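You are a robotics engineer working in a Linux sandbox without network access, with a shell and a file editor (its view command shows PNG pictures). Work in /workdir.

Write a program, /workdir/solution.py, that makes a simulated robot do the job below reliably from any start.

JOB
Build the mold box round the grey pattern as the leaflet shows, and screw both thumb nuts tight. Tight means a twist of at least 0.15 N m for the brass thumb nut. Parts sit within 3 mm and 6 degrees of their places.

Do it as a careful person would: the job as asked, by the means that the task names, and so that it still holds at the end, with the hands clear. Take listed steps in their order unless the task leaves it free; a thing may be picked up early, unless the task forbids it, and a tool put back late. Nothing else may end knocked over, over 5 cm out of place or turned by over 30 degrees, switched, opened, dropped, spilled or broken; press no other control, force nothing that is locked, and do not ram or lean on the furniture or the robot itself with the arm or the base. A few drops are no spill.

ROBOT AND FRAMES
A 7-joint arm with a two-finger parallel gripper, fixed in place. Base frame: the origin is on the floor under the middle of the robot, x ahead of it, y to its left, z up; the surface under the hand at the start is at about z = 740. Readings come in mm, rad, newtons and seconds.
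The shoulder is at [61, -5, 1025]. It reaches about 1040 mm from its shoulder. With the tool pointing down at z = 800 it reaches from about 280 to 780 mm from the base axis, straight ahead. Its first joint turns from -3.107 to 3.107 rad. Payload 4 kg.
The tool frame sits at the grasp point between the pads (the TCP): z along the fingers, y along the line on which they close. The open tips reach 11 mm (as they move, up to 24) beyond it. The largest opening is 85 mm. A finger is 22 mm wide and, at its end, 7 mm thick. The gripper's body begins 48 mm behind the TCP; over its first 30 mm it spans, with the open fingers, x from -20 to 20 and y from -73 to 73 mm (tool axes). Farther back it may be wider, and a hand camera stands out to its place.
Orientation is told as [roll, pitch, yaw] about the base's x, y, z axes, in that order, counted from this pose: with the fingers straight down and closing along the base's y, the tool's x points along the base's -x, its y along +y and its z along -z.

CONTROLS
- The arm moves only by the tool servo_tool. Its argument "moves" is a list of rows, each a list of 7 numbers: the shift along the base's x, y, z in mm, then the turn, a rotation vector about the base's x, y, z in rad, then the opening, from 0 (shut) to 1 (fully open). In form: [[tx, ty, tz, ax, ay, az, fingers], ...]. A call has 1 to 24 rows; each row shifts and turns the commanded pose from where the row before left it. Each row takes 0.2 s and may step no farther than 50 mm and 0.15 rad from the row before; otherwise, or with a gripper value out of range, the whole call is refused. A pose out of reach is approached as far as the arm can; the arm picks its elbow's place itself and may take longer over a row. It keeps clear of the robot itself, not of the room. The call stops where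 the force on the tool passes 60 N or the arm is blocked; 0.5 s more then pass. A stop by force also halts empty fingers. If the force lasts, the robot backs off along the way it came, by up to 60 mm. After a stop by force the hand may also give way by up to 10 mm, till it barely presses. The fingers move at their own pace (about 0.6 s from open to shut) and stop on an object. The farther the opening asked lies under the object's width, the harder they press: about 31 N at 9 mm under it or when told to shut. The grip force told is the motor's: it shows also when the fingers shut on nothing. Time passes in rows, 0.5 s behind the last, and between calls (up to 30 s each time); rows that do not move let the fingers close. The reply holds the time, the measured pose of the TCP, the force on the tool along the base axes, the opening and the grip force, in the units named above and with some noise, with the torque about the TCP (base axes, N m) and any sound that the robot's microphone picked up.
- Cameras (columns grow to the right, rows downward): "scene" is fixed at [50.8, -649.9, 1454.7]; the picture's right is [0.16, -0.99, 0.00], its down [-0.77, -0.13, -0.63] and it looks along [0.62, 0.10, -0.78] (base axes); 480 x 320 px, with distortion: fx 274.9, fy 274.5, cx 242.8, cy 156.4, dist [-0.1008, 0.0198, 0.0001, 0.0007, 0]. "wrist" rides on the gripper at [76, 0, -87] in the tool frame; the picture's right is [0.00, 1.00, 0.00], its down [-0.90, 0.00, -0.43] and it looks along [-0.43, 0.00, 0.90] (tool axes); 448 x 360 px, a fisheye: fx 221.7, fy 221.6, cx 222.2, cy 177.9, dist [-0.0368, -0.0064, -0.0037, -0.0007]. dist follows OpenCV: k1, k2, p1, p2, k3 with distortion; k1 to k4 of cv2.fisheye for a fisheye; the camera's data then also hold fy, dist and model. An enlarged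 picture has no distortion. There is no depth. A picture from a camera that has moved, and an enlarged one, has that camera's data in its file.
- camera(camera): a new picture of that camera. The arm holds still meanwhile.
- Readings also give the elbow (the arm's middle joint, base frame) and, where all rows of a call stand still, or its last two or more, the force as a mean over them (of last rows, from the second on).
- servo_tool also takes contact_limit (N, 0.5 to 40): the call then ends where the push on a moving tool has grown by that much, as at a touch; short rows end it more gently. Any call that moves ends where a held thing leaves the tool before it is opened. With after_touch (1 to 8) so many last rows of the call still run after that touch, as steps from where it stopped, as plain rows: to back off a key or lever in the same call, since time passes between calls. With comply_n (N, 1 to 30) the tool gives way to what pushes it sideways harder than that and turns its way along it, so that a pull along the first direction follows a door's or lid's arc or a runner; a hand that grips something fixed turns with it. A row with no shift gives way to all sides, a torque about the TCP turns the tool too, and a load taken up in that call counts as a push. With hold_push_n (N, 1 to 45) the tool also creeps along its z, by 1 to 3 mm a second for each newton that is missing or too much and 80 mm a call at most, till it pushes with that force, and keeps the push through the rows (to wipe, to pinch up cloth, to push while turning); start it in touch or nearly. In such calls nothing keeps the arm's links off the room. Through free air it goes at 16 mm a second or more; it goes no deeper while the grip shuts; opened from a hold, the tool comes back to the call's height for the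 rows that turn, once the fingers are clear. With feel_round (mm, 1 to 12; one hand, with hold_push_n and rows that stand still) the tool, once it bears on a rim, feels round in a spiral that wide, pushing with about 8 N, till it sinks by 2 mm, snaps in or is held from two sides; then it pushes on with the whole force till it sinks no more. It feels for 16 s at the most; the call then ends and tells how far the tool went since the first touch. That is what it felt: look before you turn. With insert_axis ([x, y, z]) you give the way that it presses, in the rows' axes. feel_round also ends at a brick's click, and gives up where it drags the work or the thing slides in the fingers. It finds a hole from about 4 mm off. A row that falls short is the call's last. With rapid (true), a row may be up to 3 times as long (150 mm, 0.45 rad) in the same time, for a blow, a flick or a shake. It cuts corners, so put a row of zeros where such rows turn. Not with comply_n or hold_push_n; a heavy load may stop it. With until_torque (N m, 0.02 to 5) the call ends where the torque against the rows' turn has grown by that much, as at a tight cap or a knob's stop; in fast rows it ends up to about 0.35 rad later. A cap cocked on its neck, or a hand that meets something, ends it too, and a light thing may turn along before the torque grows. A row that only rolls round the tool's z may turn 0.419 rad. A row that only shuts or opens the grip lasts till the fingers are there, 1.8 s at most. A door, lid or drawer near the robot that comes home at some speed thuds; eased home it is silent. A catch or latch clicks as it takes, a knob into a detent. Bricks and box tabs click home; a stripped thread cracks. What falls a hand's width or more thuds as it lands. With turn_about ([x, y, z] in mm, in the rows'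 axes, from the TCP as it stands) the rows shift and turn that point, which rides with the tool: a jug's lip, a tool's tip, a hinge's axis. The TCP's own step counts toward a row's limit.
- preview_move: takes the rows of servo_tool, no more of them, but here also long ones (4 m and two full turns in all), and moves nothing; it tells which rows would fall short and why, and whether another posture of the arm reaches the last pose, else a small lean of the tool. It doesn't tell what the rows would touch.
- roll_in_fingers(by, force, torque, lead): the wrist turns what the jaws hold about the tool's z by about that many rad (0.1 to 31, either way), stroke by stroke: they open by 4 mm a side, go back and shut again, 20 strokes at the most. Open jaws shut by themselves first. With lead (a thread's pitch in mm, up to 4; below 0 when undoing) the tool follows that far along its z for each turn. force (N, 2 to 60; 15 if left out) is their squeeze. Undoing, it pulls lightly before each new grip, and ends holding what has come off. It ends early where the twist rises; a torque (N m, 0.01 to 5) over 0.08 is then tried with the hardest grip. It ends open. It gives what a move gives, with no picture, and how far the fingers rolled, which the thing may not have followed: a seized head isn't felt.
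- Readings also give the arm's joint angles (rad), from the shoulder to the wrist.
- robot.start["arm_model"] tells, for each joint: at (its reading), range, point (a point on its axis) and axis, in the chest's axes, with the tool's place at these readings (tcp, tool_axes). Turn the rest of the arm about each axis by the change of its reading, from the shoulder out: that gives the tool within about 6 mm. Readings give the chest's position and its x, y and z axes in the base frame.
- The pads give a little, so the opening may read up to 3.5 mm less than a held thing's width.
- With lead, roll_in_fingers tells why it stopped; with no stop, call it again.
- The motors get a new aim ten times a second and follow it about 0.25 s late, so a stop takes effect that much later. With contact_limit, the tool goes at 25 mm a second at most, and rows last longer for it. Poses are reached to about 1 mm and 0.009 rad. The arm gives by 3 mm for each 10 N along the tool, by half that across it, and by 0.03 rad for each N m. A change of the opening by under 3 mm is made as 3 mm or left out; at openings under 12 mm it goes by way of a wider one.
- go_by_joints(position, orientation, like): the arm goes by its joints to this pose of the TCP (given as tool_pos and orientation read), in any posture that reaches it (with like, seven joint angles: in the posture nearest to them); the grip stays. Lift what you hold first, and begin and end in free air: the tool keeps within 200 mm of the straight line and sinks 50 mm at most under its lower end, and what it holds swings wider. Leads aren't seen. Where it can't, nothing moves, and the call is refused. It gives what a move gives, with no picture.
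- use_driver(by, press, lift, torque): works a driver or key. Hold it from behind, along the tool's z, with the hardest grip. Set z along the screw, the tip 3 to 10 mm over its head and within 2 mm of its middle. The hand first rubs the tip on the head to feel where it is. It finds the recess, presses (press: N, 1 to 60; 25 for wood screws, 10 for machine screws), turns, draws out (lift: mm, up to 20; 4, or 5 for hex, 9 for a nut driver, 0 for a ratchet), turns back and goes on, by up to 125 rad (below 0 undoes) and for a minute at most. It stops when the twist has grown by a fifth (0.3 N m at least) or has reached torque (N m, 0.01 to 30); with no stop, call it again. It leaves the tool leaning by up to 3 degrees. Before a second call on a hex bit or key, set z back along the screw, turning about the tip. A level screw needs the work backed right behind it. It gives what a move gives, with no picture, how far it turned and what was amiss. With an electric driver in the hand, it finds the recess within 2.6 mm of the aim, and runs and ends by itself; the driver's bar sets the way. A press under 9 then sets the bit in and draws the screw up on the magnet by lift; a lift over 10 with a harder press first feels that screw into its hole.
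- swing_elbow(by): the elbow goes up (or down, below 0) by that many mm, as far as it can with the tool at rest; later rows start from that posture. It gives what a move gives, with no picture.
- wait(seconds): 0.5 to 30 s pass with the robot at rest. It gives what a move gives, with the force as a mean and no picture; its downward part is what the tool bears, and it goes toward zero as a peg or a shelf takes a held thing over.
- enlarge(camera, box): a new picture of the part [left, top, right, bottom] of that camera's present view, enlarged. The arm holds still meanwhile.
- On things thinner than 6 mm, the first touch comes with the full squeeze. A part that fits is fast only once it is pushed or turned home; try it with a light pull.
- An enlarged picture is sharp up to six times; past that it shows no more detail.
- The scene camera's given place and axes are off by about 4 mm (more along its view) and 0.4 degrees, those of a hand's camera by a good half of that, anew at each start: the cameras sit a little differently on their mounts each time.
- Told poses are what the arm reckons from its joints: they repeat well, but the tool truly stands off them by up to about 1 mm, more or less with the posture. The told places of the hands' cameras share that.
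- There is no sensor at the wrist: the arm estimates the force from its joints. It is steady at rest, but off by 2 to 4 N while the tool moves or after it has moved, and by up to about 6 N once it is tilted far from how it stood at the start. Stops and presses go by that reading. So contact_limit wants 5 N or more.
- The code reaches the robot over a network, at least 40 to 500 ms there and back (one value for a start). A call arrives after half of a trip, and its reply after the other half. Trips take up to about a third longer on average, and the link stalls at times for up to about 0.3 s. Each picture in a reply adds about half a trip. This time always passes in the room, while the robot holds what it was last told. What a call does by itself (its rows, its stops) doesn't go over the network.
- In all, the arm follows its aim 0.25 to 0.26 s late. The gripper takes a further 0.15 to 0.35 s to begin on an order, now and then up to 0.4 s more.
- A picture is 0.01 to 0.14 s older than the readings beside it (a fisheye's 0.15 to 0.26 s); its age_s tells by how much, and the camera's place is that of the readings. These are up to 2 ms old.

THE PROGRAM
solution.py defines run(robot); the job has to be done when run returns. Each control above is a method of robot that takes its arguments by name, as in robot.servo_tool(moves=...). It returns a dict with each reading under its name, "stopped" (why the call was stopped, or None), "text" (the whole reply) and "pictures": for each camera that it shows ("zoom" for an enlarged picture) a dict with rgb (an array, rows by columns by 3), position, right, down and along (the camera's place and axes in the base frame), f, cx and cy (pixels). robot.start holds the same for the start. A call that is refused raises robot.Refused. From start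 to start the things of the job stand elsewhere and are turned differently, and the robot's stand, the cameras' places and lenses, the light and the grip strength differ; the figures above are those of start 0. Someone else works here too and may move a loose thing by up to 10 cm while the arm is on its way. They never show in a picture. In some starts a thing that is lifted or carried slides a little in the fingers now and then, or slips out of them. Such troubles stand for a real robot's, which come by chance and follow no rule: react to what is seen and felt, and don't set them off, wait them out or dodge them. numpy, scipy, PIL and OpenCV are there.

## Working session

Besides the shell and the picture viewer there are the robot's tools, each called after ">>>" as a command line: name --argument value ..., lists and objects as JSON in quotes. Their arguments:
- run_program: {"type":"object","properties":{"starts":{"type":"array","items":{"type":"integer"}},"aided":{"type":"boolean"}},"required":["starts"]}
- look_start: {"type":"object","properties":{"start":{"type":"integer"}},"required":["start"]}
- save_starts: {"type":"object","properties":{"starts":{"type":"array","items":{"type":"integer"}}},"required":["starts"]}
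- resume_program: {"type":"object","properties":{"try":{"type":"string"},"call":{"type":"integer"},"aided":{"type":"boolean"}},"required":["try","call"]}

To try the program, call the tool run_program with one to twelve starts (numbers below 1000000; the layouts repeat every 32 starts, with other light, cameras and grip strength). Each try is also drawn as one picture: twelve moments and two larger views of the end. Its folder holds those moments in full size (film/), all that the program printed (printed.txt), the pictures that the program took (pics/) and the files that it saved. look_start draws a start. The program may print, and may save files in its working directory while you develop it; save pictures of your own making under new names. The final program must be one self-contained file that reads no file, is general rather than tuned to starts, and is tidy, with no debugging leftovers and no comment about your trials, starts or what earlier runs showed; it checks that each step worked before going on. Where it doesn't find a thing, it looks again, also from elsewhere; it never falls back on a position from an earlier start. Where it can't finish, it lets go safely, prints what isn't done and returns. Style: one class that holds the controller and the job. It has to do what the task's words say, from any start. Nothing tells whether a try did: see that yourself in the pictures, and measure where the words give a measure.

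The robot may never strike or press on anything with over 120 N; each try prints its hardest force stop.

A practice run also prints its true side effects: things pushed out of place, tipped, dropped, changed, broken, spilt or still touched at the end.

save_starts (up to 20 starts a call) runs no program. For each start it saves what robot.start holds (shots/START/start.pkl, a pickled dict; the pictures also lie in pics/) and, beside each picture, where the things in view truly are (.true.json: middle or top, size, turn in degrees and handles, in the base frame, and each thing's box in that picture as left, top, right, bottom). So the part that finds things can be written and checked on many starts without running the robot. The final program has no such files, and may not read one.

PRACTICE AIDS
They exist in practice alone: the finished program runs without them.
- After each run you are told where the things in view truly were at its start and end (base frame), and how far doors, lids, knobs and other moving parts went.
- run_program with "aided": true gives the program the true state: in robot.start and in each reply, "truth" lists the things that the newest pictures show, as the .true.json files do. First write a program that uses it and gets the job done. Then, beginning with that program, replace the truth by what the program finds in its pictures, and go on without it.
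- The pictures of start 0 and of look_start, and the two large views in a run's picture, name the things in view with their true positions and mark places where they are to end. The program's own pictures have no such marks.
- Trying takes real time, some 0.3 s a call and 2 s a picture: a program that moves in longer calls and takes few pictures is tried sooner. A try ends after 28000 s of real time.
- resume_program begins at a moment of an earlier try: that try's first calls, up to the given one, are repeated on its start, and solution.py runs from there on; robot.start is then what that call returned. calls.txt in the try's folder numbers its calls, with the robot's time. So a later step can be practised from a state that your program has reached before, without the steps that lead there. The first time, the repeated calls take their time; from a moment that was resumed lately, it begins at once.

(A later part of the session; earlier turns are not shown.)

>>> run_program --starts '[3,5,6,7,9,10,11,12,13,14]' --aided true

```text
start 3: the program ran to its end; ended at 1175 s after 453 calls; force stops 0; side effects: none; picture: runs/017_start3/film.png
truly, at the start (base frame, mm): grooved mold base middle [20.0, -638.0, 789.0], turned -180.0 degrees; grey hexagon pattern middle [-79.0, -420.0, 748.0], turned -38.0 degrees; blue mold wall middle [210.0, -638.0, 771.0], turned -180.0 degrees; orange mold wall middle [-135.0, -663.0, 771.0], turned -90.0 degrees; blue mold wall middle [210.0, -703.0, 771.0], turned -180.0 degrees; orange mold wall middle [-197.0, -663.0, 771.0], turned -90.0 degrees; black clamp bar middle [61.0, -796.0, 754.0], turned -175.0 degrees; white pouring cone middle [-16.0, -529.0, 767.0], turned 50.0 degrees; brass thumb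 nut middle [265.0, -552.0, 756.0], turned 74.0 degrees; brass thumb nut middle [177.0, -504.0, 756.0], turned 6.0 degrees; brown project board middle [20.0, -668.0, 750.0], turned -180.0 degrees
truly, at the end (base frame, mm): grooved mold base middle [21.0, -638.0, 789.0], turned 180.0 degrees; grey hexagon pattern middle [20.0, -638.0, 769.0], turned 0.0 degrees; blue mold wall middle [21.0, -600.0, 783.0], turned 0.0 degrees; orange mold wall middle [62.0, -639.0, 783.0], turned -90.0 degrees; blue mold wall middle [21.0, -676.0, 783.0], turned 0.0 degrees; orange mold wall middle [-20.0, -638.0, 783.0], turned -90.0 degrees; black clamp bar middle [21.0, -639.0, 810.0], turned 0.0 degrees; white pouring cone middle [20.0, -639.0, 821.0], turned 50.0 degrees; brass thumb nut middle [93.0, -638.0, 822.0], turned 43.0 degrees; brass thumb nut middle [-51.0, -638.0, 822.0], turned -17.0 degrees; brown project board middle [20.0, -668.0, 750.0], turned -180.0 degrees; leaflet middle [-3.0, -944.0, 873.0], turned -179.0 degrees
truly, parts that move: brown kit box inner wall turns from 90 (shut) to 0 (open) degrees: -0 at the start, -0 to -0 on the way, -0 at the end; brown kit box left front ear turns from 90 (shut) to 0 (open) degrees: -0 at the start, -0 to -0 on the way, -0 at the end; brown kit box wall top turns from 90 (shut) to 0 (open) degrees: -0 at the start, -0 to -0 on the way, -0 at the end
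While trying to put in pattern 1: the pattern slipped out of the fingers.
While trying to put in bar 1: the fingers did not close on the bar.
While trying to put in bar 1: the fingers did not close on the bar.
The mold box is built and both nuts are tight.

start 5: the program ran to its end; ended at 1025 s after 413 calls; force stops 0; side effects: none; picture: runs/017_start5/film.png
truly, at the start (base frame, mm): grooved mold base middle [395.0, -508.0, 789.0], turned -135.0 degrees; grey hexagon pattern middle [170.0, -471.0, 748.0], turned -140.0 degrees; blue mold wall middle [529.0, -373.0, 771.0], turned -135.0 degrees; orange mold wall middle [303.0, -635.0, 771.0], turned -45.0 degrees; blue mold wall middle [575.0, -419.0, 771.0], turned -135.0 degrees; orange mold wall middle [259.0, -679.0, 771.0], turned -45.0 degrees; black clamp bar middle [436.0, -641.0, 754.0], turned 36.0 degrees; white pouring cone middle [281.0, -359.0, 758.0], turned 160.0 degrees; brass thumb nut middle [477.0, -289.0, 756.0], turned 168.0 degrees; brass thumb nut middle [416.0, -221.0, 747.0], turned 25.0 degrees; brown project board middle [416.0, -529.0, 750.0], turned -135.0 degrees
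truly, at the end (base frame, mm): grooved mold base middle [395.0, -508.0, 789.0], turned -135.0 degrees; grey hexagon pattern middle [395.0, -508.0, 769.0], turned -135.0 degrees; blue mold wall middle [368.0, -481.0, 783.0], turned -135.0 degrees; orange mold wall middle [366.0, -537.0, 783.0], turned -45.0 degrees; blue mold wall middle [422.0, -535.0, 783.0], turned -135.0 degrees; orange mold wall middle [424.0, -480.0, 783.0], turned -45.0 degrees; black clamp bar middle [395.0, -509.0, 810.0], turned 45.0 degrees; white pouring cone middle [395.0, -509.0, 821.0], turned -128.0 degrees; brass thumb nut middle [344.0, -559.0, 822.0], turned 137.0 degrees; brass thumb nut middle [446.0, -457.0, 822.0], turned 10.0 degrees; brown project board middle [416.0, -529.0, 750.0], turned -135.0 degrees; leaflet middle [617.0, -718.0, 873.0], turned -135.0 degrees
truly, parts that move: brown kit box inner wall turns from 90 (shut) to 0 (open) degrees: -0 at the start, -0 to -0 on the way, -0 at the end; brown kit box left front ear turns from 90 (shut) to 0 (open) degrees: -0 at the start, -0 to -0 on the way, -0 at the end
While trying to put in pattern 1: the pattern slipped out of the fingers.
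While trying to put in cone 1: the cone slipped out of the fingers.
The mold box is built and both nuts are tight.

start 6: the program ran to its end; ended at 731 s after 385 calls; force stops 1, the hardest at 60 N; side effects: none; picture: runs/017_start6/film.png
truly, at the start (base frame, mm): grooved mold base middle [70.0, -638.0, 789.0], turned -180.0 degrees; grey hexagon pattern middle [144.0, -426.0, 748.0], turned -45.0 degrees; blue mold wall middle [260.0, -638.0, 771.0], turned -180.0 degrees; orange mold wall middle [-85.0, -663.0, 771.0], turned -90.0 degrees; blue mold wall middle [260.0, -703.0, 771.0], turned -180.0 degrees; orange mold wall middle [-147.0, -663.0, 771.0], turned -90.0 degrees; black clamp bar middle [25.0, -791.0, 754.0], turned 1.0 degrees; white pouring cone middle [-53.0, -461.0, 758.0], turned 61.0 degrees; brass thumb nut middle [322.0, -571.0, 756.0], turned 90.0 degrees; brass thumb nut middle [-108.0, -544.0, 756.0], turned -167.0 degrees
truly, at the end (base frame, mm): grooved mold base middle [70.0, -638.0, 789.0], turned -180.0 degrees; grey hexagon pattern middle [71.0, -639.0, 769.0], turned 0.0 degrees; blue mold wall middle [70.0, -600.0, 783.0], turned -180.0 degrees; orange mold wall middle [29.0, -639.0, 783.0], turned -90.0 degrees; blue mold wall middle [70.0, -676.0, 783.0], turned -180.0 degrees; orange mold wall middle [111.0, -639.0, 783.0], turned -90.0 degrees; black clamp bar middle [27.0, -815.0, 761.0], turned -4.0 degrees; white pouring cone middle [-53.0, -461.0, 758.0], turned 61.0 degrees; brass thumb nut middle [322.0, -571.0, 756.0], turned 90.0 degrees; brass thumb nut middle [-108.0, -544.0, 756.0], turned -167.0 degrees; leaflet middle [70.0, -940.0, 873.0], turned -180.0 degrees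; brown project board middle [70.0, -668.0, 750.0], turned -180.0 degrees
While trying to put in bar 1: the fingers did not close on the bar.
While trying to put in bar 1: the fingers did not close on the bar.
While trying to put in bar 1: the fingers did not close on the bar.
While trying to put in bar 1: the fingers did not close on the bar.
While trying to put in bar 1: the fingers did not close on the bar.
While trying to put in bar 1: the fingers did not close on the bar.
While trying to put in bar 1: the fingers did not close on the bar.
While trying to put in bar 1: the fingers did not close on the bar.
Not done: put in bar 1, put in nut 1, put in nut 2, tighten nut 1, tighten nut 2, put in cone 1.

start 7: the program ran to its end; ended at 1038 s after 389 calls; force stops 0; side effects: none; picture: runs/017_start7/film.png
truly, at the start (base frame, mm): grooved mold base middle [395.0, -508.0, 789.0], turned -135.0 degrees; grey hexagon pattern middle [236.0, -375.0, 748.0], turned 71.0 degrees; blue mold wall middle [529.0, -373.0, 771.0], turned -135.0 degrees; orange mold wall middle [303.0, -635.0, 771.0], turned -45.0 degrees; blue mold wall middle [575.0, -419.0, 771.0], turned -135.0 degrees; orange mold wall middle [259.0, -679.0, 771.0], turned -45.0 degrees; black clamp bar middle [479.0, -578.0, 754.0], turned 32.0 degrees; white pouring cone middle [360.0, -312.0, 752.0], turned -56.0 degrees; brass thumb nut middle [448.0, -390.0, 756.0], turned 34.0 degrees; brass thumb nut middle [135.0, -561.0, 749.0], turned 55.0 degrees; small red hexagon middle [667.0, -129.0, 748.0], turned -135.0 degrees; black packet middle [726.0, -197.0, 749.0], turned -132.0 degrees
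truly, at the end (base frame, mm): grooved mold base middle [395.0, -508.0, 789.0], turned -135.0 degrees; grey hexagon pattern middle [395.0, -508.0, 769.0], turned 45.0 degrees; blue mold wall middle [368.0, -481.0, 783.0], turned 45.0 degrees; orange mold wall middle [425.0, -479.0, 783.0], turned -45.0 degrees; blue mold wall middle [422.0, -535.0, 783.0], turned 45.0 degrees; orange mold wall middle [366.0, -537.0, 783.0], turned -45.0 degrees; black clamp bar middle [395.0, -508.0, 810.0], turned -135.0 degrees; white pouring cone middle [395.0, -508.0, 821.0], turned 13.0 degrees; brass thumb nut middle [446.0, -457.0, 822.0], turned 75.0 degrees; brass thumb nut middle [344.0, -559.0, 822.0], turned 122.0 degrees; brown project board middle [416.0, -529.0, 750.0], turned -135.0 degrees; leaflet middle [586.0, -756.0, 873.0], turned -135.0 degrees
truly, parts that move: brown kit box inner wall turns from 90 (shut) to 0 (open) degrees: -0 at the start, -0 to -0 on the way, -0 at the end; brown kit box left front ear turns from 90 (shut) to 0 (open) degrees: -0 at the start, -0 to -0 on the way, -0 at the end
While trying to put in orange wall 1: the orange wall slipped out of the fingers.
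The mold box is built and both nuts are tight.

start 9: the program ran to its end; ended at 1020 s after 380 calls; force stops 0; side effects: none; picture: runs/017_start9/film.png
truly, at the start (base frame, mm): grooved mold base middle [465.0, -437.0, 789.0], turned -135.0 degrees; grey hexagon pattern middle [610.0, -216.0, 757.0], turned 33.0 degrees; blue mold wall middle [600.0, -303.0, 771.0], turned -135.0 degrees; orange mold wall middle [373.0, -564.0, 771.0], turned -45.0 degrees; blue mold wall middle [646.0, -349.0, 771.0], turned -135.0 degrees; orange mold wall middle [330.0, -608.0, 771.0], turned -45.0 degrees; black clamp bar middle [550.0, -522.0, 754.0], turned -135.0 degrees; white pouring cone middle [265.0, -434.0, 758.0], turned 146.0 degrees; brass thumb nut middle [293.0, -327.0, 747.0], turned -131.0 degrees; brass thumb nut middle [221.0, -502.0, 756.0], turned -140.0 degrees; small red hexagon middle [738.0, -59.0, 748.0], turned -135.0 degrees; black packet middle [797.0, -127.0, 749.0], turned -132.0 degrees; brown kit box left front ear middle [836.0, 49.0, 741.0], turned to -0.0 degrees (shut 90.0, open 0.0)
truly, at the end (base frame, mm): grooved mold base middle [466.0, -437.0, 789.0], turned -135.0 degrees; grey hexagon pattern middle [466.0, -437.0, 769.0], turned 45.0 degrees; blue mold wall middle [439.0, -410.0, 783.0], turned 45.0 degrees; orange mold wall middle [437.0, -466.0, 783.0], turned -45.0 degrees; blue mold wall middle [492.0, -464.0, 783.0], turned 45.0 degrees; orange mold wall middle [495.0, -409.0, 783.0], turned -45.0 degrees; black clamp bar middle [466.0, -438.0, 810.0], turned -135.0 degrees; white pouring cone middle [466.0, -438.0, 821.0], turned 141.0 degrees; brass thumb nut middle [414.0, -488.0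, 822.0], turned -132.0 degrees; brass thumb nut middle [517.0, -387.0, 822.0], turned -112.0 degrees; brown project board middle [487.0, -458.0, 750.0], turned -135.0 degrees; leaflet middle [672.0, -666.0, 873.0], turned -135.0 degrees
truly, parts that move: brown kit box left front ear turns from 90 (shut) to 0 (open) degrees: -0 at the start, -0 to -0 on the way, -0 at the end; brown kit box inner wall turns from 90 (shut) to 0 (open) degrees: -0 at the start, -0 to -0 on the way, -0 at the end
The mold box is built and both nuts are tight.

start 10: the program ran to its end; ended at 1041 s after 382 calls; force stops 0; side effects: none; picture: runs/017_start10/film.png
truly, at the start (base frame, mm): grooved mold base middle [638.0, 120.0, 789.0], turned -90.0 degrees; grey hexagon pattern middle [450.0, 146.0, 748.0], turned 171.0 degrees; blue mold wall middle [638.0, 310.0, 771.0], turned -90.0 degrees; orange mold wall middle [663.0, -35.0, 771.0], turned 0.0 degrees; blue mold wall middle [703.0, 310.0, 771.0], turned -90.0 degrees; orange mold wall middle [663.0, -97.0, 771.0], turned 0.0 degrees; black clamp bar middle [751.0, -121.0, 754.0], turned -83.0 degrees; white pouring cone middle [539.0, -103.0, 767.0], turned -131.0 degrees; brass thumb nut middle [449.0, -10.0, 747.0], turned 23.0 degrees; brass thumb nut middle [543.0, 29.0, 756.0], turned -152.0 degrees
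truly, at the end (base frame, mm): grooved mold base middle [638.0, 120.0, 789.0], turned -90.0 degrees; grey hexagon pattern middle [638.0, 120.0, 769.0], turned 90.0 degrees; blue mold wall middle [676.0, 120.0, 783.0], turned -90.0 degrees; orange mold wall middle [638.0, 79.0, 783.0], turned 0.0 degrees; blue mold wall middle [600.0, 120.0, 783.0], turned -90.0 degrees; orange mold wall middle [638.0, 161.0, 783.0], turned 0.0 degrees; black clamp bar middle [638.0, 121.0, 810.0], turned 90.0 degrees; white pouring cone middle [638.0, 120.0, 821.0], turned -86.0 degrees; brass thumb nut middle [638.0, 192.0, 822.0], turned 7.0 degrees; brass thumb nut middle [638.0, 48.0, 822.0], turned -168.0 degrees; brown project board middle [668.0, 120.0, 750.0], turned -90.0 degrees; leaflet middle [942.0, 166.0, 873.0], turned -90.0 degrees
The mold box is built and both nuts are tight.

start 11: the program ran to its end; ended at 2366 s after 988 calls; force stops 1, the hardest at 60 N; side effects: kit gold was pushed out of place; picture: runs/017_start11/film.png
truly, at the start (base frame, mm): grooved mold base middle [465.0, -508.0, 789.0], turned -135.0 degrees; grey hexagon pattern middle [319.0, -465.0, 757.0], turned -111.0 degrees; blue mold wall middle [600.0, -373.0, 771.0], turned -135.0 degrees; orange mold wall middle [373.0, -635.0, 771.0], turned -45.0 degrees; blue mold wall middle [646.0, -419.0, 771.0], turned -135.0 degrees; orange mold wall middle [330.0, -679.0, 771.0], turned -45.0 degrees; black clamp bar middle [550.0, -593.0, 754.0], turned -135.0 degrees; white pouring cone middle [217.0, -640.0, 767.0], turned 13.0 degrees; brass thumb nut middle [487.0, -210.0, 747.0], turned -146.0 degrees; brass thumb nut middle [254.0, -518.0, 751.0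], turned 158.0 degrees
truly, at the end (base frame, mm): grooved mold base middle [463.0, -509.0, 789.0], turned -135.0 degrees; grey hexagon pattern middle [463.0, -509.0, 769.0], turned -135.0 degrees; blue mold wall middle [490.0, -536.0, 783.0], turned 45.0 degrees; orange mold wall middle [492.0, -480.0, 783.0], turned -45.0 degrees; blue mold wall middle [436.0, -482.0, 783.0], turned 45.0 degrees; orange mold wall middle [434.0, -538.0, 783.0], turned -45.0 degrees; black clamp bar middle [464.0, -509.0, 810.0], turned -135.0 degrees; white pouring cone middle [217.0, -641.0, 767.0], turned 13.0 degrees; brass thumb nut middle [412.0, -560.0, 828.0], turned 30.0 degrees; gold tub middle [515.0, -458.0, 845.0], turned 72.0 degrees; brown project board middle [487.0, -530.0, 750.0], turned -135.0 degrees; leaflet middle [697.0, -715.0, 873.0], turned -136.0 degrees; white tub middle [830.0, -284.0, 751.0], turned -135.0 degrees; black packet middle [797.0, -197.0, 749.0], turned -132.0 degrees
truly, parts that move: brown kit box inner wall turns from 90 (shut) to 0 (open) degrees: -0 at the start, -0 to -0 on the way, -0 at the end; brown kit box left front ear turns from 90 (shut) to 0 (open) degrees: -0 at the start, -0 to -0 on the way, -0 at the end; brown kit box wall top turns from 90 (shut) to 0 (open) degrees: -0 at the start, -0 to -0 on the way, -0 at the end; brown kit box front wall turns from 90 (shut) to 0 (open) degrees: -0 at the start, -0 to -0 on the way, -0 at the end; brown kit box right front ear turns from 90 (shut) to 0 (open) degrees: -0 at the start, -0 to -0 on the way, -0 at the end
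While trying to put in nut 1: the nut does not go in.
While trying to put in nut 1: the nut slipped out of the fingers.
While trying to put in nut 1: the nut does not go in.
While trying to put in nut 1: the nut does not go in.
While trying to put in nut 1: the nut does not go in.
While trying to put in nut 1: the nut does not go in.
While trying to put in nut 1: the nut does not go in.
While trying to put in nut 1: there is no room to set the nut down.
While trying to put in nut 1: there is no room to set the nut down.
While trying to put in nut 1: there is no room to set the nut down.
While trying to put in nut 1: there is no room to set the nut down.
While trying to put in nut 1: there is no room to set the nut down.
While trying to put in nut 1: there is no room to set the nut down.
While trying to put in nut 1: there is no room to set the nut down.
While trying to put in nut 1: there is no room to set the nut down.
While trying to put in nut 1: there is no room to set the nut down.
While trying to put in nut 1: there is no room to set the nut down.
Not done: put in nut 1, tighten nut 1, tighten nut 2, put in cone 1.

start 12: the program ran to its end; ended at 1109 s after 390 calls; force stops 0; side effects: none; picture: runs/017_start12/film.png
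truly, at the start (base frame, mm): grooved mold base middle [638.0, 120.0, 789.0], turned -90.0 degrees; grey hexagon pattern middle [441.0, 43.0, 748.0], turned -44.0 degrees; blue mold wall middle [638.0, 310.0, 771.0], turned -90.0 degrees; orange mold wall middle [663.0, -35.0, 771.0], turned 0.0 degrees; blue mold wall middle [703.0, 310.0, 771.0], turned -90.0 degrees; orange mold wall middle [663.0, -97.0, 771.0], turned 0.0 degrees; black clamp bar middle [792.0, 149.0, 754.0], turned 96.0 degrees; white pouring cone middle [531.0, 25.0, 767.0], turned -52.0 degrees; brass thumb nut middle [549.0, -70.0, 756.0], turned -21.0 degrees; brass thumb nut middle [451.0, -95.0, 747.0], turned -2.0 degrees; brown project board middle [668.0, 120.0, 750.0], turned -90.0 degrees
truly, at the end (base frame, mm): grooved mold base middle [637.0, 120.0, 789.0], turned -89.0 degrees; grey hexagon pattern middle [637.0, 120.0, 769.0], turned -89.0 degrees; blue mold wall middle [599.0, 119.0, 783.0], turned -89.0 degrees; orange mold wall middle [636.0, 161.0, 783.0], turned 1.0 degrees; blue mold wall middle [675.0, 120.0, 783.0], turned -89.0 degrees; orange mold wall middle [638.0, 78.0, 783.0], turned 1.0 degrees; black clamp bar middle [637.0, 120.0, 810.0], turned 91.0 degrees; white pouring cone middle [637.0, 120.0, 821.0], turned -20.0 degrees; brass thumb nut middle [638.0, 48.0, 822.0], turned 39.0 degrees; brass thumb nut middle [635.0, 192.0, 822.0], turned 0.0 degrees; brown project board middle [668.0, 120.0, 750.0], turned -90.0 degrees; leaflet middle [940.0, 120.0, 873.0], turned -90.0 degrees
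While trying to put in bar 1: the bar is no longer where it was.
The mold box is built and both nuts are tight.

start 13: the program ran to its end; ended at 951 s after 379 calls; force stops 0; side effects: none; picture: runs/017_start13/film.png
truly, at the start (base frame, mm): grooved mold base middle [430.0, -472.0, 789.0], turned -135.0 degrees; grey hexagon pattern middle [500.0, -271.0, 757.0], turned -162.0 degrees; blue mold wall middle [564.0, -338.0, 771.0], turned -135.0 degrees; orange mold wall middle [338.0, -600.0, 771.0], turned -45.0 degrees; blue mold wall middle [610.0, -384.0, 771.0], turned -135.0 degrees; orange mold wall middle [294.0, -643.0, 771.0], turned -45.0 degrees; black clamp bar middle [468.0, -634.0, 754.0], turned -114.0 degrees; white pouring cone middle [218.0, -398.0, 758.0], turned 172.0 degrees; brass thumb nut middle [310.0, -291.0, 747.0], turned 33.0 degrees; brass thumb nut middle [282.0, -364.0, 747.0], turned 100.0 degrees
truly, at the end (base frame, mm): grooved mold base middle [430.0, -473.0, 789.0], turned -135.0 degrees; grey hexagon pattern middle [431.0, -473.0, 769.0], turned -135.0 degrees; blue mold wall middle [403.0, -446.0, 783.0], turned 45.0 degrees; orange mold wall middle [460.0, -444.0, 783.0], turned -45.0 degrees; blue mold wall middle [457.0, -499.0, 783.0], turned 45.0 degrees; orange mold wall middle [401.0, -501.0, 783.0], turned -45.0 degrees; black clamp bar middle [430.0, -473.0, 810.0], turned -135.0 degrees; white pouring cone middle [430.0, -472.0, 821.0], turned -172.0 degrees; brass thumb nut middle [379.0, -523.0, 822.0], turned 18.0 degrees; brass thumb nut middle [481.0, -422.0, 822.0], turned 113.0 degrees; brown project board middle [451.0, -494.0, 750.0], turned -135.0 degrees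; leaflet middle [658.0, -677.0, 873.0], turned -135.0 degrees
truly, parts that move: brown kit box inner wall turns from 90 (shut) to 0 (open) degrees: -0 at the start, -0 to -0 on the way, -0 at the end
The mold box is built and both nuts are tight.

start 14: the program ran to its end; ended at 760 s after 431 calls; force stops 0; side effects: none; picture: runs/017_start14/film.png
truly, at the start (base frame, mm): grooved mold base middle [501.0, -472.0, 789.0], turned -135.0 degrees; grey hexagon pattern middle [283.0, -386.0, 748.0], turned -19.0 degrees; blue mold wall middle [635.0, -338.0, 771.0], turned -135.0 degrees; orange mold wall middle [409.0, -600.0, 771.0], turned -45.0 degrees; blue mold wall middle [681.0, -384.0, 771.0], turned -135.0 degrees; orange mold wall middle [365.0, -643.0, 771.0], turned -45.0 degrees; black clamp bar middle [491.0, -670.0, 754.0], turned -149.0 degrees; white pouring cone middle [240.0, -447.0, 758.0], turned 48.0 degrees; brass thumb nut middle [582.0, -267.0, 756.0], turned -98.0 degrees; brass thumb nut middle [514.0, -319.0, 756.0], turned -117.0 degrees; brown project board middle [522.0, -494.0, 750.0], turned -135.0 degrees
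truly, at the end (base frame, mm): grooved mold base middle [501.0, -472.0, 789.0], turned -135.0 degrees; grey hexagon pattern middle [501.0, -472.0, 769.0], turned 45.0 degrees; blue mold wall middle [474.0, -445.0, 783.0], turned 45.0 degrees; orange mold wall middle [472.0, -501.0, 783.0], turned -45.0 degrees; blue mold wall middle [528.0, -499.0, 783.0], turned 45.0 degrees; orange mold wall middle [530.0, -444.0, 783.0], turned -45.0 degrees; black clamp bar middle [587.0, -613.0, 754.0], turned -147.0 degrees; white pouring cone middle [240.0, -447.0, 758.0], turned 48.0 degrees; brass thumb nut middle [582.0, -267.0, 756.0], turned -98.0 degrees; brass thumb nut middle [514.0, -319.0, 756.0], turned -117.0 degrees; leaflet middle [726.0, -685.0, 873.0], turned -137.0 degrees; brown project board middle [522.0, -494.0, 750.0], turned -135.0 degrees
truly, parts that move: brown kit box inner wall turns from 90 (shut) to 0 (open) degrees: -0 at the start, -0 to -0 on the way, -0 at the end
While trying to put in bar 1: the fingers did not close on the bar.
While trying to put in bar 1: the fingers did not close on the bar.
While trying to put in bar 1: the fingers did not close on the bar.
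While trying to put in bar 1: the fingers did not close on the bar.
While trying to put in bar 1: the fingers did not close on the bar.
While trying to put in bar 1: the fingers did not close on the bar.
While trying to put in bar 1: the fingers did not close on the bar.
While trying to put in bar 1: the fingers did not close on the bar.
While trying to put in bar 1: the fingers did not close on the bar.
While trying to put in bar 1: the fingers did not close on the bar.
While trying to put in bar 1: the fingers did not close on the bar.
While trying to put in bar 1: the fingers did not close on the bar.
While trying to put in bar 1: the fingers did not close on the bar.
While trying to put in bar 1: the fingers did not close on the bar.
While trying to put in bar 1: the fingers did not close on the bar.
Not done: put in bar 1, put in nut 1, put in nut 2, tighten nut 1, tighten nut 2, put in cone 1.
```

```bash
cd /workdir; for s in 6 14 3; do echo "# $s"; sed -n '/=== build bar/,$p' runs/017_start$s/log.txt | grep -vE "^ *[0-9]+ +[0-9]+ (recover|===)" | cut -c1-150 | head -$([ $s = 6 ] && echo 60 || echo 16); done
```

```text
# 6
 194  320 examine bar [67, 68] [  24.9 -790.2  753.8] t0.0 y1.1 0.76 ERR [-0.09  0.84 -0.23] y0.1 tilt 0 1s
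 194  320 plan 4.32 [  25.1 -785.3  777.9] t168.5 y-179.0 roll 1.63 str -9 24 37 False grip [-0.   0.  24.6] t168.5 y-179.9 0.1s
 199  331 !!! While trying to put in bar 1: the fingers did not close on the bar.
 205  339 examine bar [70, 71] [  24.5 -804.6  753.8] t0.0 y2.1 0.76 ERR [-0.51  0.39 -0.23] y0.1 tilt 0 1s
 205  339 plan 4.61 [  24.8 -798.4  778.6] t166.0 y-178.0 roll 1.65 str -9 24 37 False grip [-0.   0.  25.6] t166.0 y-179.9 0.0s
 211  351 !!! While trying to put in bar 1: the fingers did not close on the bar.
 217  360 examine bar [73, 74] [  25.1 -813.5  753.8] t0.0 y2.1 0.80 ERR [-0.92  0.51 -0.23] y0.1 tilt 0 1s
 217  360 plan 5.57 [  61.  -805.5  778.5] t164.8 y-178.0 roll 1.61 str -9 24 37 False grip [36.   0.  25.9] t164.8 y-179.9 0.0s
 223  371 !!! While trying to put in bar 1: the fingers did not close on the bar.
 229  379 examine bar [76, 77] [  25.5 -822.3  753.8] t0.0 y-2.2 0.75 ERR [-0.48  0.7  -0.23] y-0.2 tilt 0 1s
 229  379 plan NONE [  25.5 -822.3  753.8] t0.0 y-2.2
 229  379 draw_out bar
 232  385   stop touch [25.2, -821.9, 781.0] [2.0, -1.4, -0.3]
 234  392 drawn to [  25.5 -782.3  753.8] t0.0 y-2.2
 238  398 examine bar [78, 79] [  27.2 -787.   753.8] t0.0 y175.3 0.78 ERR [-0.77  1.04 -0.23] y0.3 tilt 0 3s
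 238  398 plan 4.27 [  27.4 -782.3  777.9] t169.1 y-4.7 roll 4.67 str -9 24 37 False grip [ 0.   0.  24.6] t169.1 y180.0 0.0s
 244  409 !!! While trying to put in bar 1: the fingers did not close on the bar.
 250  420 examine bar [81, 82] [  26.5 -799.1  753.8] t0.0 y176.3 0.76 ERR [-0.48  0.9  -0.23] y0.3 tilt 0 4s
 250  420 plan 4.54 [  26.8 -793.3  778.7] t166.8 y-3.7 roll 4.69 str -10 24 37 False grip [-0.   0.  25.6] t166.8 y180.0 0.0s
 256  433 !!! While trying to put in bar 1: the fingers did not close on the bar.
 262  444 examine bar [84, 85] [  25.8 -812.4  753.8] t0.0 y176.4 0.79 ERR [-0.22  0.62 -0.23] y0.4 tilt 0 4s
 262  444 plan 5.26 [   8.2 -804.6  778.5] t164.8 y-3.6 roll 4.71 str -8 24 37 False grip [18.   0.  25.6] t164.8 y-180.0 0.0s
 267  456 !!! While trying to put in bar 1: the fingers did not close on the bar.
 273  467 examine bar [87, 88] [  25.3 -821.2  753.8] t0.0 y177.0 0.74 ERR [-0.65  0.81 -0.23] y0.0 tilt 0 4s
 273  467 plan NONE [  25.3 -821.2  753.8] t0.0 y177.0
 273  467 draw_out bar
 276  473   stop touch [25.7, -822.5, 782.9] [0.7, -1.1, -0.7]
 277  476   stop in row 10: the force on the tool passed its limit at [25.7, -805.0, 780.9] [1.5, 1.2, 0.0]
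 278  480 drawn to [  25.3 -781.2  753.8] t0.0 y177.0
 282  486 examine bar [89, 90] [  26.6 -807.1  753.8] t0.0 y175.6 0.79 ERR [-0.43  0.93 -0.23] y-0.4 tilt 0 3s
 282  486 plan 4.63 [  26.8 -800.7  778.6] t165.7 y-4.4 roll 4.68 str -9 24 37 False grip [ 0.   0.  25.6] t165.7 y179.9 0.0s
 287  495 !!! While trying to put in bar 1: the fingers did not close on the bar.
 293  504 examine bar [92, 93] [  26.2 -817.5  753.8] t0.0 y175.2 0.72 ERR [ 0.18  0.53 -0.23] y0.2 tilt 0 3s
 293  504 plan 6.14 [  -9.1 -807.4  778.4] t164.0 y-4.8 roll 4.71 str -9 24 31 False grip [36.   0.  25.6] t164.0 y-180.0 0.0s
 299  516 !!! While trying to put in bar 1: the fingers did not close on the bar.
 305  526 examine bar [95, 96] [  23.7 -827.2  753.8] t0.0 y176.2 0.84 ERR [-0.29  0.83 -0.23] y0.2 tilt 0 3s
 305  526 plan NONE [  23.7 -827.2  753.8] t0.0 y176.2
 305  526 draw_out bar
 308  534   stop touch [24.0, -827.2, 782.9] [2.5, -0.3, 0.7]
 310  542 drawn to [  23.7 -787.2  753.8] t0.0 y176.2
 314  549 examine bar [97, 98] [  24.6 -812.2  760.6] t90.0 y176.5 0.70 ERR [-0.39  0.77 -0.38] y0.5 tilt 90 3s
 314  549 plan NONE [  24.6 -812.2  760.6] t90.0 y176.5
 314  549 draw_out bar
 316  554   stop touch [24.1, -811.9, 798.7] [1.3, 0.2, 1.8]
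 318  561 drawn to [  52.9 -783.9  760.6] t90.0 y176.5
 322  567 examine bar [99, 100] [  25.6 -813.1  760.6] t90.0 y176.4 0.75 ERR [-0.42  0.86 -0.38] y0.4 tilt 90 3s
 322  567 plan NONE [  25.6 -813.1  760.6] t90.0 y176.4
 322  567 draw_out bar
 324  574   stop touch [24.1, -813.5, 798.8] [2.1, -1.9, 2.3]
 326  582 drawn to [  53.9 -784.9  760.6] t90.0 y176.4
 330  588 examine bar [101, 102] [  25.3 -813.4  760.6] t90.0 y176.4 0.77 ERR [-0.68  0.58 -0.38] y0.4 tilt 90 3s
 330  588 plan NONE [  25.3 -813.4  760.6] t90.0 y176.4
 330  588 draw_out bar
 332  595   stop touch [24.8, -813.0, 799.1] [2.1, -1.3, 1.6]
 334  603 drawn to [  53.6 -785.1  760.6] t90.0 y176.4
 338  609 examine bar [103, 104] [  25.5 -813.6  760.6] t90.0 y176.4 0.74 ERR [-0.51  0.43 -0.38] y0.4 tilt 90 3s
 338  609 plan NONE [  25.5 -813.6  760.6] t90.0 y176.4
 338  609 draw_out bar
 340  616   stop touch [25.3, -813.5, 798.8] [2.7, -0.1, 0.0]
 342  622 drawn to [  53.8 -785.3  760.6] t90.0 y176.4
# 14
 210  354 examine bar [67, 68] [ 491.7 -669.3  754. ] t0.0 y30.6 0.75 ERR [ 0.65  0.69 -0.03] y-0.4 tilt 0 1s
 210  354 plan 4.50 [ 488.6 -664.6  778.9] t167.4 y30.6 roll 4.67 str -10 24 37 False grip [ 0.  -0.  25.6] t167.4 y-0.1 0.1s
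 216  366 !!! While trying to put in bar 1: the fingers did not close on the bar.
 222  374 examine bar [70, 71] [ 497.7 -679.3  754. ] t0.0 y31.2 0.75 ERR [-0.34  0.71 -0.03] y0.2 tilt 0 1s
 222  374 plan 4.78 [ 494.2 -673.9  778.7] t165.4 y31.3 roll 4.68 str -10 24 37 False grip [ 0.   0.  25.6] t165.4 y-0.1 0.0s
 228  386 !!! While trying to put in bar 1: the fingers did not close on the bar.
 234  394 examine bar [73, 74] [ 503.4 -688.1  754. ] t0.0 y29.8 0.79 ERR [ 0.36  0.93 -0.03] y-0.2 tilt 0 1s
 234  394 plan 6.16 [ 468.6 -699.9  778.6] t164.0 y-150.1 roll 1.56 str -9 24 31 False grip [-36.    0.   25.7] t164.0 y180.0 0.0s
 240  406 !!! While trying to put in bar 1: the fingers did not close on the bar.
 246  415 examine bar [76, 77] [ 509.  -698.7  754. ] t0.0 y32.9 0.76 ERR [-0.01  0.31 -0.03] y-0.1 tilt 0 1s
 246  415 plan NONE [ 509.  -698.7  754. ] t0.0 y32.9
 246  415 draw_out bar
 249  420   stop touch [508.3, -698.9, 782.1] [-2.2, -0.2, 3.2]
 251  427 drawn to [ 524.3 -661.7  754. ] t0.0 y32.9
 255  434 examine bar [78, 79] [ 527.8 -665.2  754. ] t0.0 y32.1 0.77 ERR [-0.18 -0.2  -0.03] y0.1 tilt 0 3s
 255  434 plan 5.36 [ 508.8 -669.2  778.7] t164.8 y-147.8 roll 1.54 str -9 24 37 False grip [-18.    0.   25.7] t164.8 y179.9 0.0s
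# 3
 226  421 examine bar [72, 73] [  61.8 -796.3  754.3] t0.0 y4.4 0.77 ERR [ 0.77 -0.34  0.27] y-0.6 tilt 0 1s
 226  421 plan 4.49 [  61.8 -790.8  779.2] t167.4 y-175.7 roll 1.65 str -10 24 37 False grip [-0.   0.  25.6] t167.4 y-179.9 0.1s
 231  433 !!! While trying to put in bar 1: the fingers did not close on the bar.
 237  442 examine bar [75, 76] [  62.7 -807.1  754.3] t0.0 y3.8 0.78 ERR [ 0.66 -0.13  0.27] y-0.2 tilt 0 1s
 237  442 plan 4.70 [  62.6 -800.8  779.1] t165.7 y-176.3 roll 1.63 str -9 24 37 False grip [ 0.   0.  25.6] t165.7 y-179.9 0.0s
 243  455 !!! While trying to put in bar 1: the fingers did not close on the bar.
 249  465 examine bar [78, 79] [  63.4 -818.7  754.3] t0.0 y4.0 0.74 ERR [ 0.4  -0.69  0.27] y0.0 tilt 0 2s
 249  465 plan NONE [  63.4 -818.7  754.3] t0.0 y4.0
 249  465 draw_out bar
 252  471   stop touch [63.6, -818.0, 782.7] [-0.4, 0.4, 1.9]
 254  479 drawn to [  63.4 -778.7  754.3] t0.0 y4.0
 258  486 examine bar [80, 81] [  64.5 -782.3  754.3] t0.0 y-1.2 0.72 ERR [ 0.48 -0.26  0.27] y-0.2 tilt 0 3s
 258  486 plan 4.20 [  64.5 -778.   778.5] t170.0 y178.8 roll 1.54 str -9 24 37 False grip [ 0.   0.  24.6] t170.0 y180.0 0.0s
 265  500 picked w 24.8 [ 0.2  0.  23.7] t169.9 y179.8
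 265  500 plan 0.18 [ 224.8 -601.4  774.8] t180.0 y-1.2 roll 4.42 str -109 24 31 True grip [ 0.   0.  20.6] t180.0 y0.0 0.0s
 265  500 rest at [ 224.8 -601.4  754.3] t0.0 y-1.2 0.9s
```

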